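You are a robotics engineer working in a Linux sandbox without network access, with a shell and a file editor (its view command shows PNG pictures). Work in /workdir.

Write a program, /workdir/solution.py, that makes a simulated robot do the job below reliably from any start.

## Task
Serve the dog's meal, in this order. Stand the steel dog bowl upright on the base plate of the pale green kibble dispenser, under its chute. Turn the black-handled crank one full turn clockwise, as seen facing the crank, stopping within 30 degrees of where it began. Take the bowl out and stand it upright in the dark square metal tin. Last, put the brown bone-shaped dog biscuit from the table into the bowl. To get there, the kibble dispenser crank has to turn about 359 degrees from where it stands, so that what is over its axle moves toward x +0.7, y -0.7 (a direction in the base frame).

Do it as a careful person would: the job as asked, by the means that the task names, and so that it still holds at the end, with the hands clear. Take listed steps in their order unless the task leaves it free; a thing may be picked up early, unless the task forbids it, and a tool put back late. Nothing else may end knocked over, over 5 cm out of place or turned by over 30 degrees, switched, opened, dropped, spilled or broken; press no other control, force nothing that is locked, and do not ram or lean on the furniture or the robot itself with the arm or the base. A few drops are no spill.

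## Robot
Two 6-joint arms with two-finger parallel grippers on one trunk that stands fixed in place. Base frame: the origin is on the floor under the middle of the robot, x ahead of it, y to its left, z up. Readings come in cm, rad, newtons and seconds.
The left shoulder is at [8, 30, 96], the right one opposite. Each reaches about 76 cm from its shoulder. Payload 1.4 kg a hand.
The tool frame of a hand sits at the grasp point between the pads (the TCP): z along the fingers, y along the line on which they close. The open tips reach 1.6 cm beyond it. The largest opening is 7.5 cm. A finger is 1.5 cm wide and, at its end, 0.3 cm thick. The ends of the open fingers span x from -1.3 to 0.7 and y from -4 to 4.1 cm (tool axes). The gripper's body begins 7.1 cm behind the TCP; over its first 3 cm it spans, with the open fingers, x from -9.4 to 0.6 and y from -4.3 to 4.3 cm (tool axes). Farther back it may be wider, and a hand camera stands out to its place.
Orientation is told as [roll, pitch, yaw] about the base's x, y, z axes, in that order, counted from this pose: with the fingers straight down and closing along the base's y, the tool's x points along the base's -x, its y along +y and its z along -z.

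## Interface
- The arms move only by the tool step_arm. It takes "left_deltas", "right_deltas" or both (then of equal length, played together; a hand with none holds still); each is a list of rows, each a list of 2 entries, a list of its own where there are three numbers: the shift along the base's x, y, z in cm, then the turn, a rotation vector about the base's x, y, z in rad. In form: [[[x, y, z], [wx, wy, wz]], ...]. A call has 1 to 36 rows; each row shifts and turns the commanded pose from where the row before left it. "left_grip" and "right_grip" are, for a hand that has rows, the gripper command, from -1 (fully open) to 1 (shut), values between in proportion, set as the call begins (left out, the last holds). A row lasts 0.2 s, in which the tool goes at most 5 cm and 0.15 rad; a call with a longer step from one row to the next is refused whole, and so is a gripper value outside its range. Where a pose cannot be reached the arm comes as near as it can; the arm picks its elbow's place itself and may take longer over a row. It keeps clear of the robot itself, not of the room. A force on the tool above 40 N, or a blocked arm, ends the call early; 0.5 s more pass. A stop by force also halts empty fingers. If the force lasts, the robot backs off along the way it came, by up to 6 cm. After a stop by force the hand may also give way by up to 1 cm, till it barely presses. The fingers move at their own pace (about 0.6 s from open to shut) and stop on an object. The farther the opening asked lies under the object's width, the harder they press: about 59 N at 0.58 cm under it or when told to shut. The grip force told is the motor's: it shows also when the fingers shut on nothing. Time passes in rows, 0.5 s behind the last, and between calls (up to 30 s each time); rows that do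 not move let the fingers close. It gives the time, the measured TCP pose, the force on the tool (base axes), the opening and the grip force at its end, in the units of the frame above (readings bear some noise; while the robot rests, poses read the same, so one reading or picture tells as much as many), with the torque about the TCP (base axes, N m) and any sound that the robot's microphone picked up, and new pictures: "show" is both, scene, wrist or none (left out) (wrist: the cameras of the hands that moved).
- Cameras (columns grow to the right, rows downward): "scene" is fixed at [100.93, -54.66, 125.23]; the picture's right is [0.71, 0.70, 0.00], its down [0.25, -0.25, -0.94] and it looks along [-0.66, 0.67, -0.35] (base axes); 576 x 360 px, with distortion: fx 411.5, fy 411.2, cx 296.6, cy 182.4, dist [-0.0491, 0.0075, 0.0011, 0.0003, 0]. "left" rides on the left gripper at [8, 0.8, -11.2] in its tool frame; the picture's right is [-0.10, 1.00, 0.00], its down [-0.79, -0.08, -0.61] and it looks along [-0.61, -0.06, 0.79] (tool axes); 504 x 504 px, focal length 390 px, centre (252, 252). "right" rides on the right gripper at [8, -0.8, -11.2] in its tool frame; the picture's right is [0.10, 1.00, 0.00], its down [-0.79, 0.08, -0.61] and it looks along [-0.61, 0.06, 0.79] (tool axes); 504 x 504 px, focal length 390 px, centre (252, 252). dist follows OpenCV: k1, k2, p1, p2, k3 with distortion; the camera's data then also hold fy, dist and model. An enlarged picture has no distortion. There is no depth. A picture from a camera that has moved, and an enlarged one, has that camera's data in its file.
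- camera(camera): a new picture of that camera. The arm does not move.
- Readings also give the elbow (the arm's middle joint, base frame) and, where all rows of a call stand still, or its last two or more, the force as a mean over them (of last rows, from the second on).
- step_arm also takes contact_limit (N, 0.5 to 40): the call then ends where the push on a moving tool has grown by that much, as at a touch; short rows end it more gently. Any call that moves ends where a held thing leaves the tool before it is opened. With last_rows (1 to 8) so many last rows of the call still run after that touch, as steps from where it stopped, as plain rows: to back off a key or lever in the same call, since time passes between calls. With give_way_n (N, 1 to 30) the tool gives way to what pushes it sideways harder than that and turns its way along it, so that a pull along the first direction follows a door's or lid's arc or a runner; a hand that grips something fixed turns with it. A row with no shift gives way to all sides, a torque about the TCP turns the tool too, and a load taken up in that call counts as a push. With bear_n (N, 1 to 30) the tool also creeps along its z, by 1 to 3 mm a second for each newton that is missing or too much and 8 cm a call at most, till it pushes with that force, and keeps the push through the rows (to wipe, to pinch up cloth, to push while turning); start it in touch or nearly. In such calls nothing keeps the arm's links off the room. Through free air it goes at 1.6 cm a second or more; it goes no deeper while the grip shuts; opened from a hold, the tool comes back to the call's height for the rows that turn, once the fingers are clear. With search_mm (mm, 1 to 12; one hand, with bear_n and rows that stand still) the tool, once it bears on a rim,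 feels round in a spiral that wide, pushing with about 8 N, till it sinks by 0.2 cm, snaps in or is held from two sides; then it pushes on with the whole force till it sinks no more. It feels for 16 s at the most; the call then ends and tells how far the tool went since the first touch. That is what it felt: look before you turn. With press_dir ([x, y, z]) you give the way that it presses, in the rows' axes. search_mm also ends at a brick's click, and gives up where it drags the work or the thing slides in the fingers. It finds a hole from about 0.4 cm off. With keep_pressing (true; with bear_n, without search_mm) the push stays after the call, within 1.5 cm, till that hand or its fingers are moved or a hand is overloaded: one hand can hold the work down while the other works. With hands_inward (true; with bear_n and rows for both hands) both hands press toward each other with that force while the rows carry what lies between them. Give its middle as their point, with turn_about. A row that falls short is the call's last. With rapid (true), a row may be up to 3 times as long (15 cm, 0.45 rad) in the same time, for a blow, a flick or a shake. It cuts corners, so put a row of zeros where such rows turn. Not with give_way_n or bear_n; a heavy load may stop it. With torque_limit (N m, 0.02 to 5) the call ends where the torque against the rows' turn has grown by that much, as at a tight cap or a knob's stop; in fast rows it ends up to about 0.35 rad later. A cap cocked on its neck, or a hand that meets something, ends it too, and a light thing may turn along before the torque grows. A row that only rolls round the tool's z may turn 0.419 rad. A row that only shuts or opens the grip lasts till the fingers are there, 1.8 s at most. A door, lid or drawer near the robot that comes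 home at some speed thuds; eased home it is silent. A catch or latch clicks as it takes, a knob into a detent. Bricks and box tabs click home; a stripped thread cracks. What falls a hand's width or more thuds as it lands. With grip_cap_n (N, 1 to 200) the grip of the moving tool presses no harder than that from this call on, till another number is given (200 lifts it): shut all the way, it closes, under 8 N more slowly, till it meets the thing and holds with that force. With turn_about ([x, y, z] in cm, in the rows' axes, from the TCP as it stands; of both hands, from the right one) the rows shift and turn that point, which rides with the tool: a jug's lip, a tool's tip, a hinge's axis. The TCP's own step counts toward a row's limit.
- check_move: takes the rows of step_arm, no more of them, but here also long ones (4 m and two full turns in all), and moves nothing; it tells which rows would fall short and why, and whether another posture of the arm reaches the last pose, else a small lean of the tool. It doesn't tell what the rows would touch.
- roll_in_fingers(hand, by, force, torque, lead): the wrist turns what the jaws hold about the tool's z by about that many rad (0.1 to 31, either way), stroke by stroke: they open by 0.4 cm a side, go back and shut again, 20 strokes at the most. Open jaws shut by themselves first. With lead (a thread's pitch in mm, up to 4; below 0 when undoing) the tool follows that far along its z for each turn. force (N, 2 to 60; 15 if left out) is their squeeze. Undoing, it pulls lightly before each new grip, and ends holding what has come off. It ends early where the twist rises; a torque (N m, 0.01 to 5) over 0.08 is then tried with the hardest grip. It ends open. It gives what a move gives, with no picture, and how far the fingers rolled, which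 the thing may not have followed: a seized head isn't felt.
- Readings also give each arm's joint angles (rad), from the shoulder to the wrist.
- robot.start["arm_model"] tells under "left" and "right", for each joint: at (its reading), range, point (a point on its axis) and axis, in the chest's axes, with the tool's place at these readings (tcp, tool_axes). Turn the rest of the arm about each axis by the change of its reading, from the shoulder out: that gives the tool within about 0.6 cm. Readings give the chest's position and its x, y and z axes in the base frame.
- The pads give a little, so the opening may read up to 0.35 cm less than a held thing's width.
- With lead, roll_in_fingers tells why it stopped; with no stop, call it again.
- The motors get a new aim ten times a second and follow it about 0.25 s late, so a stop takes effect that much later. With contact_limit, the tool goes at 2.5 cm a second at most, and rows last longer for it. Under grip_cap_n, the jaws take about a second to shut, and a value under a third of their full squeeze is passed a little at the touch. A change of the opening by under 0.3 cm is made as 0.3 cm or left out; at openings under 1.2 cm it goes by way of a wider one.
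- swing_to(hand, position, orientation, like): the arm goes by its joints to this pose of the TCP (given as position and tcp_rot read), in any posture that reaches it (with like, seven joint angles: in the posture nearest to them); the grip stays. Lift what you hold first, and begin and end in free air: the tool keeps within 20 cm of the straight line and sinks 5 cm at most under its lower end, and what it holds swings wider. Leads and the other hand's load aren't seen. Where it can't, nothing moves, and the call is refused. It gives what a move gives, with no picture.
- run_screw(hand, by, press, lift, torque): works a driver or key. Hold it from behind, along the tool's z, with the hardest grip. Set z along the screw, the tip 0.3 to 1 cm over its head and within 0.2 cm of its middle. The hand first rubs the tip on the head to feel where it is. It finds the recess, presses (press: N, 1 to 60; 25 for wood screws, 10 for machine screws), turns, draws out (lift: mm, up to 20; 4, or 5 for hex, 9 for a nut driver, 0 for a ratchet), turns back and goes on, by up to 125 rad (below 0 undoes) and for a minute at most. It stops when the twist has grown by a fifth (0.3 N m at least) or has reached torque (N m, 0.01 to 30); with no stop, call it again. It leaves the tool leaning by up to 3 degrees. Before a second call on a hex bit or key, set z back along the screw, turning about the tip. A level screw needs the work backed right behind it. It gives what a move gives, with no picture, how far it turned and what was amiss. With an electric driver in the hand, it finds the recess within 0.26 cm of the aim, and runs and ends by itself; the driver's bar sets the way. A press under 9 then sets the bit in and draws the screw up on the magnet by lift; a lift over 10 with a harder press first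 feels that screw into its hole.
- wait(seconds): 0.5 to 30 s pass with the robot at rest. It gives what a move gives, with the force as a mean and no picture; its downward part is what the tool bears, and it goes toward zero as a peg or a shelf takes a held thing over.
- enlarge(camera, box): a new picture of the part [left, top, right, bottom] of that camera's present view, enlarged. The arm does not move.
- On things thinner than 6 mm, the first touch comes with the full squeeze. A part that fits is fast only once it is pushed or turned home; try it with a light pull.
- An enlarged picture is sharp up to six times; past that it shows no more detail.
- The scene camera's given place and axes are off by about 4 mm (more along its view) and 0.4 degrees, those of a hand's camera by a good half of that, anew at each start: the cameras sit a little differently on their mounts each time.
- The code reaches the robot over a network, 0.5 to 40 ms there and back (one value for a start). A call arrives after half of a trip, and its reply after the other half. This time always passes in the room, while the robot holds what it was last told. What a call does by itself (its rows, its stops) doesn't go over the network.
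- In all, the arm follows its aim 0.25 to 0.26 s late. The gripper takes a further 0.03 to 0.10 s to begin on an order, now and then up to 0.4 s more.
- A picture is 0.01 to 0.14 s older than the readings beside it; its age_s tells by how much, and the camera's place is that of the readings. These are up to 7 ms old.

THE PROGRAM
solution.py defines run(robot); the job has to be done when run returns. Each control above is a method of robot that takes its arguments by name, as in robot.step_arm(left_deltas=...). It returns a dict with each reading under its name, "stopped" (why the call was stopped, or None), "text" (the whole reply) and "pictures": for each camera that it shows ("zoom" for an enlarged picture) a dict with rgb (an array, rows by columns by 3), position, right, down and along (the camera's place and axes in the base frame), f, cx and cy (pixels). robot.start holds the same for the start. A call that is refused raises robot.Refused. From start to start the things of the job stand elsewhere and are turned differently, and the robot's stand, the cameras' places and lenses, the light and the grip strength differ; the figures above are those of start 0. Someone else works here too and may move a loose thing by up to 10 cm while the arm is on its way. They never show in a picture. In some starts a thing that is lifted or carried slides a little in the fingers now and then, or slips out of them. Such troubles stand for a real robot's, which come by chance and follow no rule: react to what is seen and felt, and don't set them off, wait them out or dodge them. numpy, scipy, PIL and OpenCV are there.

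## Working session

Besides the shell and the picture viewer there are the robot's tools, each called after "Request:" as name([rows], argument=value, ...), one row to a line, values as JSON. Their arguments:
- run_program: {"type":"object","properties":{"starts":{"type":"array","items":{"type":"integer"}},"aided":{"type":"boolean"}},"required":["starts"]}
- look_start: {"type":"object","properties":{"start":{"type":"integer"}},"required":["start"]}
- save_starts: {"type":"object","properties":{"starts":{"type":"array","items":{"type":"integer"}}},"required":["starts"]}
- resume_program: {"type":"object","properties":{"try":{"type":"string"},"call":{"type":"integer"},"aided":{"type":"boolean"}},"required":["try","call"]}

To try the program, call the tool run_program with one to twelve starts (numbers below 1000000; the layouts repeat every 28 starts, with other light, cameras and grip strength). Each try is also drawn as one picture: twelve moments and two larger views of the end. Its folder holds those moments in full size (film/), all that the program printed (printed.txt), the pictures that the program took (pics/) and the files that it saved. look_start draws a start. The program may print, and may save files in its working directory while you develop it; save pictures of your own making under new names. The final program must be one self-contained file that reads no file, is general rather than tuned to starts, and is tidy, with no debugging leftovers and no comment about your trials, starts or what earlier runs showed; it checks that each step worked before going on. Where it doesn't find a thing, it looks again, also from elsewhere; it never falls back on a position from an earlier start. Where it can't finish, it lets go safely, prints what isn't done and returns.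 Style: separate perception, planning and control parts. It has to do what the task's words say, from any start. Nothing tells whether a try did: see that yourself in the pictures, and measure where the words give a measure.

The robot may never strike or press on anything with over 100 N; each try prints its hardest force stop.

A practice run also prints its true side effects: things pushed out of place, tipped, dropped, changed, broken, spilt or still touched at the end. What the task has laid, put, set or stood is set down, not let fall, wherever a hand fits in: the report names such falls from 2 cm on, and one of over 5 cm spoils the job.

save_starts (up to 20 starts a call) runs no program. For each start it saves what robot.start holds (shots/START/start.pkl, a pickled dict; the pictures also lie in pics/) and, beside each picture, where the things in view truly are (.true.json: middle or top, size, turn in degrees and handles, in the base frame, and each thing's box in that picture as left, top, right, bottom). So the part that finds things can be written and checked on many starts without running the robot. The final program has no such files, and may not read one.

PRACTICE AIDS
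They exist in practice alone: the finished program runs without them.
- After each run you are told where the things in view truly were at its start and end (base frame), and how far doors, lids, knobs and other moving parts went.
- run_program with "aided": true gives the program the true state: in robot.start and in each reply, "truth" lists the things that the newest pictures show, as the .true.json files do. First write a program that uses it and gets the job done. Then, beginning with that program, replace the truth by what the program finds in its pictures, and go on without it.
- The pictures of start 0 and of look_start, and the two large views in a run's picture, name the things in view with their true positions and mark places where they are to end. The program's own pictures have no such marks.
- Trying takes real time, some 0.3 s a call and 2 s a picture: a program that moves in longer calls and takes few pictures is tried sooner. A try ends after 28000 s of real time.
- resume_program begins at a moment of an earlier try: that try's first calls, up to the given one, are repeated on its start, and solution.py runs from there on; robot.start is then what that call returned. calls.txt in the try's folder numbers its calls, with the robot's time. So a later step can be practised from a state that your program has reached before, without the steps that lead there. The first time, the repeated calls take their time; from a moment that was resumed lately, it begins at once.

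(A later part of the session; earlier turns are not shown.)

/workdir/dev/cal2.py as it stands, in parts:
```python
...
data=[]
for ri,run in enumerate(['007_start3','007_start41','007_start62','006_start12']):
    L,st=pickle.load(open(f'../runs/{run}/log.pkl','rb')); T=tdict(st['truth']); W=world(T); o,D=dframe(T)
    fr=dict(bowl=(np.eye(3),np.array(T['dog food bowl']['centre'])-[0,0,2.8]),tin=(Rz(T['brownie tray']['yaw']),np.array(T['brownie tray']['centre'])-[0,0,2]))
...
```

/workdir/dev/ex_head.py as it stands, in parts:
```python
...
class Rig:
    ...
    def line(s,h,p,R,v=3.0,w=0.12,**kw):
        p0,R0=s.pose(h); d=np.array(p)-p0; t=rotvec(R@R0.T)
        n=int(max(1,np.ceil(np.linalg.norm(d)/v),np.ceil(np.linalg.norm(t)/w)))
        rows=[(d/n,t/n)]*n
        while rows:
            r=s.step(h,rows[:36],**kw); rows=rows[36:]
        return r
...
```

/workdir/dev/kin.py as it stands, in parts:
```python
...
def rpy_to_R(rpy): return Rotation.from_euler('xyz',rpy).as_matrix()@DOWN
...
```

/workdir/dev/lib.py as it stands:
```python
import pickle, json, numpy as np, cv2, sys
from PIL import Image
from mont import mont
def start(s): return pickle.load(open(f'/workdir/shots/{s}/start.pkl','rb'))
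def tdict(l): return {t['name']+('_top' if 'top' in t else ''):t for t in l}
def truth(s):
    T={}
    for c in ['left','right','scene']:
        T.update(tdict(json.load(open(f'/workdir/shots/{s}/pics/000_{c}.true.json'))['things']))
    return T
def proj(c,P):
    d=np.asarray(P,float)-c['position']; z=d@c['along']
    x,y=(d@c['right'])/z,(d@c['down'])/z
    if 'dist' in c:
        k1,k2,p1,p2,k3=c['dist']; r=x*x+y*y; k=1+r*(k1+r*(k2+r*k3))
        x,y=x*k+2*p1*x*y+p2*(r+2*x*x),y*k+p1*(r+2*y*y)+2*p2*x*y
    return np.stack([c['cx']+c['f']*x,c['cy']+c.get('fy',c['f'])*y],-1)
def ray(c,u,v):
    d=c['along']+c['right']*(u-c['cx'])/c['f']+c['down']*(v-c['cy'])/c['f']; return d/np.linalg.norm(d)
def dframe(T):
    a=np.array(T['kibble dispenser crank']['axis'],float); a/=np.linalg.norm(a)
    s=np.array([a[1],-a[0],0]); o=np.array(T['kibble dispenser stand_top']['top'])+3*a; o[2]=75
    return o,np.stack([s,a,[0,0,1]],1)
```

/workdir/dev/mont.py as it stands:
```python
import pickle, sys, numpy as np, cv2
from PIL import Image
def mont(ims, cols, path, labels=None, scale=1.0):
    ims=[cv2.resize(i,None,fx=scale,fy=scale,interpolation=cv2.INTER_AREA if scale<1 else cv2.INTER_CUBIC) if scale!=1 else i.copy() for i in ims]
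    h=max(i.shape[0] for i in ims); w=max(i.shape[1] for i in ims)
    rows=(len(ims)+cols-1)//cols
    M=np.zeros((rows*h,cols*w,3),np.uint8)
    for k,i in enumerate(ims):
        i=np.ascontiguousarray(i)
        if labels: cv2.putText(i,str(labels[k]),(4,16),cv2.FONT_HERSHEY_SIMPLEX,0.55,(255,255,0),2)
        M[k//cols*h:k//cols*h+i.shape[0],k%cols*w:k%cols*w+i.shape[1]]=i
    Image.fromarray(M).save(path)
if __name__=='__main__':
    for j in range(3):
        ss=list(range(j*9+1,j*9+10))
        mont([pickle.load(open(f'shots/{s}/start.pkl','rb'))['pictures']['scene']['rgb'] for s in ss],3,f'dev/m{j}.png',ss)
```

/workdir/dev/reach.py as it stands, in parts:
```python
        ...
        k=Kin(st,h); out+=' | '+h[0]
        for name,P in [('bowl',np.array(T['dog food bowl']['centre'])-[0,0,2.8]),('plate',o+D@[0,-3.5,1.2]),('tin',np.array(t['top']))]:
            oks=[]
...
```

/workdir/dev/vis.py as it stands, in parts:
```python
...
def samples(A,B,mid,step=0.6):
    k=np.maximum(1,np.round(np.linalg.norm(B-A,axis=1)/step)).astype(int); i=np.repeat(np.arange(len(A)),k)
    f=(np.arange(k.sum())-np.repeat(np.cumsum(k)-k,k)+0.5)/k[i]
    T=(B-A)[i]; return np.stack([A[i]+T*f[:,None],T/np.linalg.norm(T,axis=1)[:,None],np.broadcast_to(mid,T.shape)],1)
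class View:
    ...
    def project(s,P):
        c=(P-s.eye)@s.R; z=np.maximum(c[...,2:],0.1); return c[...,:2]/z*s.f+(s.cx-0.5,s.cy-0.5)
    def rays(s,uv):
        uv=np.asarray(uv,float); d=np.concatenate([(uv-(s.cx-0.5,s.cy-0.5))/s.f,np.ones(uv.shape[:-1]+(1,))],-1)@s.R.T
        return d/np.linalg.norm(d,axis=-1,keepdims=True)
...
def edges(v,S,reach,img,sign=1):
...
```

```bash
cd /workdir/dev; sed -i "s/np.array(t\['top'\])/np.array(t['centre'])-[0,0,1.6]/" reach.py; time python3 reach.py
```

```text
 0  | l bowl -60: 50 plate -65: 55 tin -60: 50 | r bowl -60: 50 plate -65: 55 tin    -   
 1  | l bowl -60: 50 plate -65:-50 tin -60: 50 | r bowl -60: 50 plate -65: 55 tin    -   
 2  | l bowl -60: 50 plate -65: 50 tin -60: 50 | r bowl -60: 50 plate -65: 45 tin -60:-50
 3  | l bowl -60: 50 plate    -    tin -60: 50 | r bowl -60: 50 plate -65:-45 tin -60:-55
 4  | l bowl -60: 50 plate -65: 55 tin -60: 50 | r bowl -60: 50 plate -65: 55 tin -60: 50
 5  | l bowl -60: 50 plate -65: 50 tin -60: 50 | r bowl -60: 50 plate -65: 55 tin -60:-60
 6  | l bowl -60: 50 plate -65: 55 tin -60: 50 | r bowl -60: 50 plate -65: 55 tin    -   
 7  | l bowl -60: 50 plate -65:-50 tin -60: 50 | r bowl -60: 50 plate -65: 55 tin -60:-45
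 8  | l bowl -60: 50 plate -65: 50 tin -60: 50 | r bowl -60: 50 plate -65: 45 tin    -   
 9  | l bowl -60: 50 plate -65: 50 tin -60: 50 | r bowl -60: 50 plate -65: 45 tin    -   
10  | l bowl -60: 50 plate -65:-50 tin -60: 50 | r bowl -60: 50 plate -65: 55 tin    -   
11  | l bowl -60: 50 plate -65:-50 tin -60: 50 | r bowl -60: 50 plate -65: 55 tin -60:-50
12  | l bowl -60: 50 plate -65: 50 tin -60: 50 | r bowl -60: 50 plate -65: 45 tin    -   
13  | l bowl -60: 50 plate -65:-55 tin -60: 50 | r bowl -60: 50 plate -65:-50 tin    -   
14  | l bowl -60: 50 plate -65: 55 tin -60: 50 | r bowl -60: 50 plate -65: 55 tin -60: 50
15  | l bowl -60: 50 plate -65: 50 tin -60: 50 | r bowl -60: 50 plate -65: 55 tin    -   
16  | l bowl -60: 50 plate -65:-50 tin -60: 50 | r bowl -60: 50 plate -65: 55 tin -60: 50
17  | l bowl -60: 50 plate -65:-55 tin -60: 50 | r bowl -60: 50 plate -65:-50 tin    -   
18  | l bowl -60: 50 plate -65:-50 tin -60: 50 | r bowl -60: 50 plate -65: 55 tin -60:-55
19  | l bowl -60: 50 plate -65:-50 tin -60: 50 | r bowl -60: 50 plate -65: 55 tin -60: 50
20  | l bowl -60: 50 plate -65:-50 tin -60: 50 | r bowl -60: 50 plate -65: 55 tin -60: 50
21  | l bowl -60: 50 plate -65: 50 tin -60: 50 | r bowl -60: 50 plate -65: 45 tin    -   
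22  | l bowl -60: 50 plate -65:-50 tin -60: 50 | r bowl -60: 50 plate -65: 55 tin -60: 50
23  | l bowl -60: 50 plate -65: 50 tin -60: 50 | r bowl -60: 50 plate -65: 55 tin -60:-60
24  | l bowl -60: 50 plate -65: 50 tin -60: 50 | r bowl -60: 50 plate -65: 45 tin    -   
25  | l bowl -60: 50 plate -65: 50 tin -60: 50 | r bowl -60: 50 plate -65: 45 tin    -   
26  | l bowl -60: 50 plate -65:-50 tin -60: 50 | r bowl -60: 50 plate -65: 55 tin    -   
27  | l bowl -60: 50 plate -65:-55 tin -60: 50 | r bowl -60: 50 plate -65:-50 tin    -   
real	0m41.858s
user	0m40.392s
sys	0m0.107s
```

```bash
cd /workdir/dev; cat > g2.py <<'E'
from lib import *; from vis import *
np.set_printoptions(precision=3,suppress=True,linewidth=200)
ims=[]
for h in('left','right'):
    S=[start(s) for s in range(28)]
    M=[]
    for st in S:
        p=st['pictures'][h]; R=rpy_to_R(st[h+'_tcp_rot']); M.append(np.r_[R.T@(p['position']-np.array(st[h+'_position'])),(R.T@np.stack([p['right'],p['down'],p['along']],1)).T.ravel(),p['f']])
    print(h,np.mean(M,0),np.std(M,0).max())
    med=np.median([st['pictures'][h]['rgb'] for st in S],0).astype(np.uint8)
    im=cv2.resize(S[5]['pictures'][h]['rgb'][170:400,40:464],None,fx=2,fy=2,interpolation=cv2.INTER_CUBIC)
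    ims+=[cv2.resize(np.uint8(255*(med[170:400,40:464]/255)**0.6),None,fx=2,fy=2,interpolation=cv2.INTER_CUBIC)]
# shelf
def hit(c,u,v,axis,val):
    d=ray(c,u,v); return c['position']+d*(val-c['position'][axis])/d[axis]
for s,box in ((15,None),(14,None)):
    st=start(s); c=st['pictures']['scene']; im=np.uint8(255*(c['rgb']/255)**0.6).copy()
    B=np.array([[x,y,z] for x in(-10,14) for y in(-42,42) for z in(83,89)],float); u=proj(c,B)
    im=cv2.resize(im,None,fx=1.47,fy=1.47); u*=1.47
    for i in range(8):
        for j in (1,2,4):
            if not i&j: cv2.line(im,tuple(u[i].astype(int)),tuple(u[i|j].astype(int)),(255,0,255),1)
    ims.append(im)
mont(ims,2,'a.png')
E
python3 g2.py
```

```text
left [  7.952   0.777 -11.085  -0.097   0.995   0.     -0.787  -0.077  -0.612  -0.609  -0.06    0.791 390.1  ] 0.0511861053496756
right [  7.953  -0.78  -11.235   0.097   0.995   0.     -0.787   0.077  -0.612  -0.609   0.06    0.791 390.1  ] 0.03895883816722376
```

View /workdir/dev/a.png

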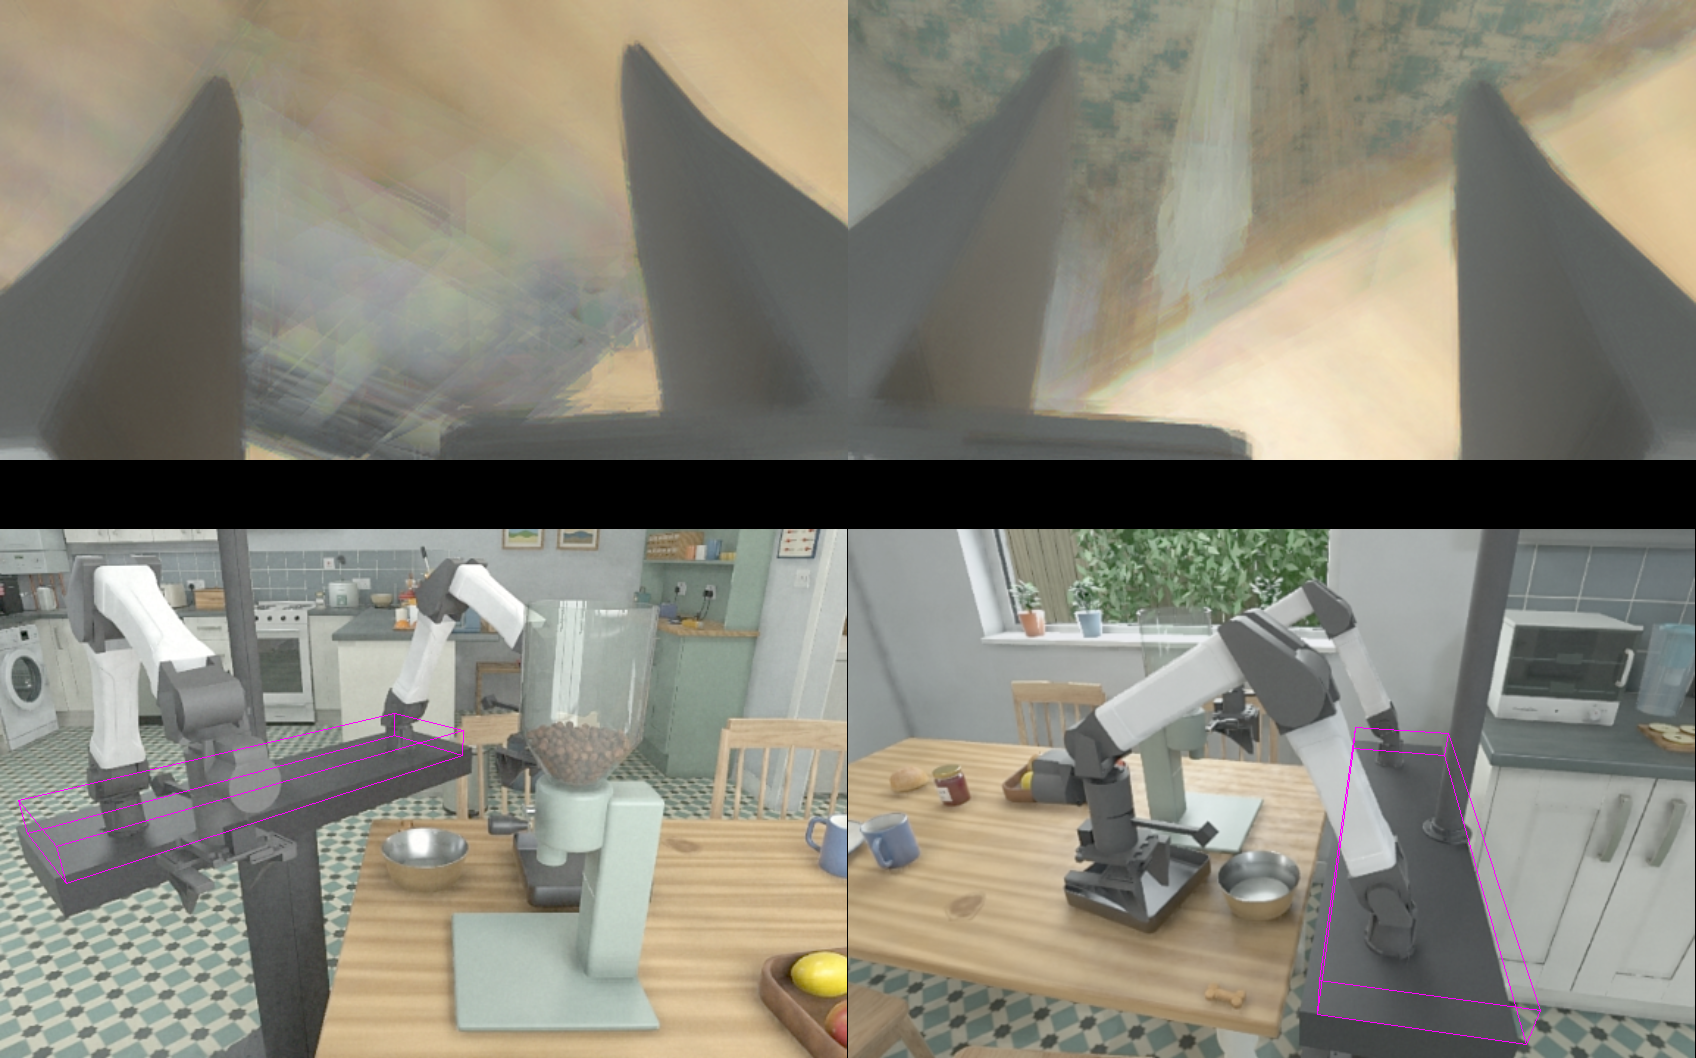

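```bash
cd /workdir/dev; cat > g3.py <<'E'
from lib import *; from vis import *
from scipy.optimize import least_squares
np.set_printoptions(precision=2,suppress=True,linewidth=200)
c15,c14=start(15)['pictures']['scene'],start(14)['pictures']['scene']
def res(x):
    X,Y,Zt,Zb=x
    return np.r_[proj(c15,[X,-Y,Zt])-np.array([58,341])/1.47,proj(c15,[X,-Y,Zb])-np.array([68,385])/1.47,proj(c15,[X,Y,Zt])-np.array([471,218])/1.47,proj(c15,[X,Y,Zb])-np.array([471,244])/1.47,proj(c14,[X,Y,Zt])-np.array([454,486])/1.47]
r=least_squares(res,[14,42,84,79]); print('shelf',r.x,r.fun)
# finger outline in the tool frame
def toolview(st,h):
    p=dict(st['pictures'][h]); R=rpy_to_R(st[h+'_tcp_rot']); p['position']=np.array([7.95,0.78*(1 if h=='left' else -1),-11.16])
    for k in('right','down','along'): p[k]=R.T@p[k]
    return View(p)
v=toolview(start(0),'left')
def hit(u,w,axis,val):
    d=v.rays(np.array([u/2+40,w/2+170.])); return v.eye+d*(val-v.eye[axis])/d[axis]
print('inner',[hit(u,w,1,y) for u,w,y in[(241,125,-3.75),(243,300,-3.75),(243,440,-3.75),(230,84,-3.75),(622,90,3.75),(640,260,3.75),(660,400,3.75),(624,52,3.75)]])
print('outer',[hit(u,w,0,0.6) for u,w in[(212,80),(140,165),(10,283),(640,43),(712,122),(840,222)]])
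pts={'in':[(-1.35,3.75,1.0),(-3.0,3.75,-2.2)],'out':[(0.6,4.1,1.0),(0.6,4.6,-1.0)]}
E
python3 g3.py
```

```text
shelf [15.46 43.28 85.33 78.98] [-1.33  4.31 -0.86  0.71  0.17 -0.52 -0.22 -0.7   1.46 -3.96]
inner [array([-0.66, -3.75,  1.77]), array([-2.91, -3.75, -0.9 ]), array([-4.47, -3.75, -2.91]), array([ 0.28, -3.75,  1.82]), array([-0.28,  3.75,  1.35]), array([-2.5 ,  3.75, -0.95]), array([-3.87,  3.75, -2.98]), array([0.51, 3.75, 1.4 ])]
outer [array([ 0.6 , -3.95,  1.47]), array([ 0.6 , -4.59, -1.07]), array([ 0.6 , -5.7 , -3.61]), array([0.6 , 4.06, 1.52]), array([ 0.6 ,  4.61, -1.1 ]), array([ 0.6 ,  5.56, -3.53])]
```

```bash
cd /workdir/dev; cat > g4.py <<'E'
from lib import *; from vis import *
from scipy.optimize import least_squares
np.set_printoptions(precision=2,suppress=True,linewidth=200)
def toolview(p,rd,h):
    p=dict(p); R=rpy_to_R(rd[h+'_tcp_rot']); p['position']=R.T@(p['position']-np.array(rd[h+'_position']))
    for k in('right','down','along'): p[k]=R.T@p[k]
    return View(p)
OUT=np.array([(0.6,4.08,1.2),(0.6,4.6,-1.05),(0.6,5.63,-3.55)]); IN=np.array([(-0.75,3.75,1.2),(-2.7,3.75,-0.9),(-4.0,3.75,-2.7)])
def cont():
    o=[]
    for sy in(1,-1):
        m=np.array([1,sy,1]); mid=np.array([-0.3,4,-2])*m
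        for L in(OUT,IN): o.append(samples(L[:-1]*m,L[1:]*m,mid,0.3))
    return np.concatenate(o)
S=cont()
def fit(v):
    e0=v.eye.copy(); x=np.zeros(3)
    for reach in(10,6,4,3):
        q,n,w,_=edges(v,S,reach,v.lum+2*v.red); k=w>0.15
        def res(x): v.eye=e0+v.R@x; return np.r_[((v.project(S[k,0])-q[k])*n[k]).sum(1)/(reach/3),x/[.3,.3,.6]]
        r=least_squares(res,x,loss='cauchy'); x=r.x; res(x)
    e=np.full(len(S),np.nan); e[k]=r.fun[:-3]; return x,k.sum(),e
for h in('left','right'):
    X=[];E=[]
    for s in range(28):
        st=start(s); x,n,e=fit(toolview(st['pictures'][h],st,h)); X.append(x); E.append(e)
    print(h,np.mean(X,0),np.std(X,0)); print(np.nanmedian(E,0)[::2])
for run in ['007_start3','007_start41','007_start62','006_start12']:
    L,st=pickle.load(open(f'../runs/{run}/log.pkl','rb'))
    for h in('left','right'):
        V=[toolview(l['pic'],l['read'],h) for l in L if l['hand']==h and l['tag']!='zoom']; X=np.array([fit(v)[0] for v in V])
        print(run,h,'cam',np.median(X,0),X.std(0),'tool',V[0].R@np.median(X,0))
E
python3 g4.py
```

```text
left [-0.01 -0.11  0.09] [0.14 0.13 0.29]
[-1.15 -0.41  0.19  0.95  0.26  0.25  0.13  0.03 -0.07 -0.54 -0.53 -0.06  0.62  1.27  1.59  2.27  2.63 -1.13 -0.65 -0.05  0.53  0.04 -0.   -0.09 -0.12 -0.22 -1.06 -1.08 -0.82 -0.04  0.54  0.58  0.71
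  1.07]
right [ 0.01 -0.29  0.39] [0.12 0.19 0.18]
[-0.96 -0.18  0.38  1.    0.05  0.03 -0.04 -0.2  -0.27 -2.12 -1.93 -1.35 -0.54  0.18  0.47  0.65  0.86 -0.91  0.    0.74  1.27  0.26  0.03 -0.06 -0.1  -0.19 -1.18 -0.72 -0.19 -0.87 -0.29 -0.01  0.56
  0.87]
007_start3 left cam [-0.14 -0.23 -0.06] [0.05 0.03 0.05] tool [ 0.23 -0.12  0.09]
007_start3 right cam [ 0.12 -0.48  0.2 ] [0.04 0.06 0.08] tool [0.27 0.1  0.46]
007_start41 left cam [-0.31 -0.07  0.03] [0.04 0.03 0.05] tool [ 0.06 -0.3   0.07]
007_start41 right cam [ 0.01  0.04 -0.31] [0.02 0.03 0.07] tool [ 0.16 -0.   -0.27]
007_start62 left cam [-0.05 -0.07 -0.03] [0.05 0.03 0.05] tool [ 0.08 -0.05  0.02]
007_start62 right cam [ 0.   -0.25  0.61] [0.04 0.05 0.05] tool [-0.17  0.02  0.64]
006_start12 left cam [-0.28 -0.3   0.45] [0.02 0.07 0.11] tool [-0.01 -0.28  0.54]
006_start12 right cam [-0.05 -0.25  0.04] [0.04 0.06 0.1 ] tool [ 0.17 -0.06  0.19]
```

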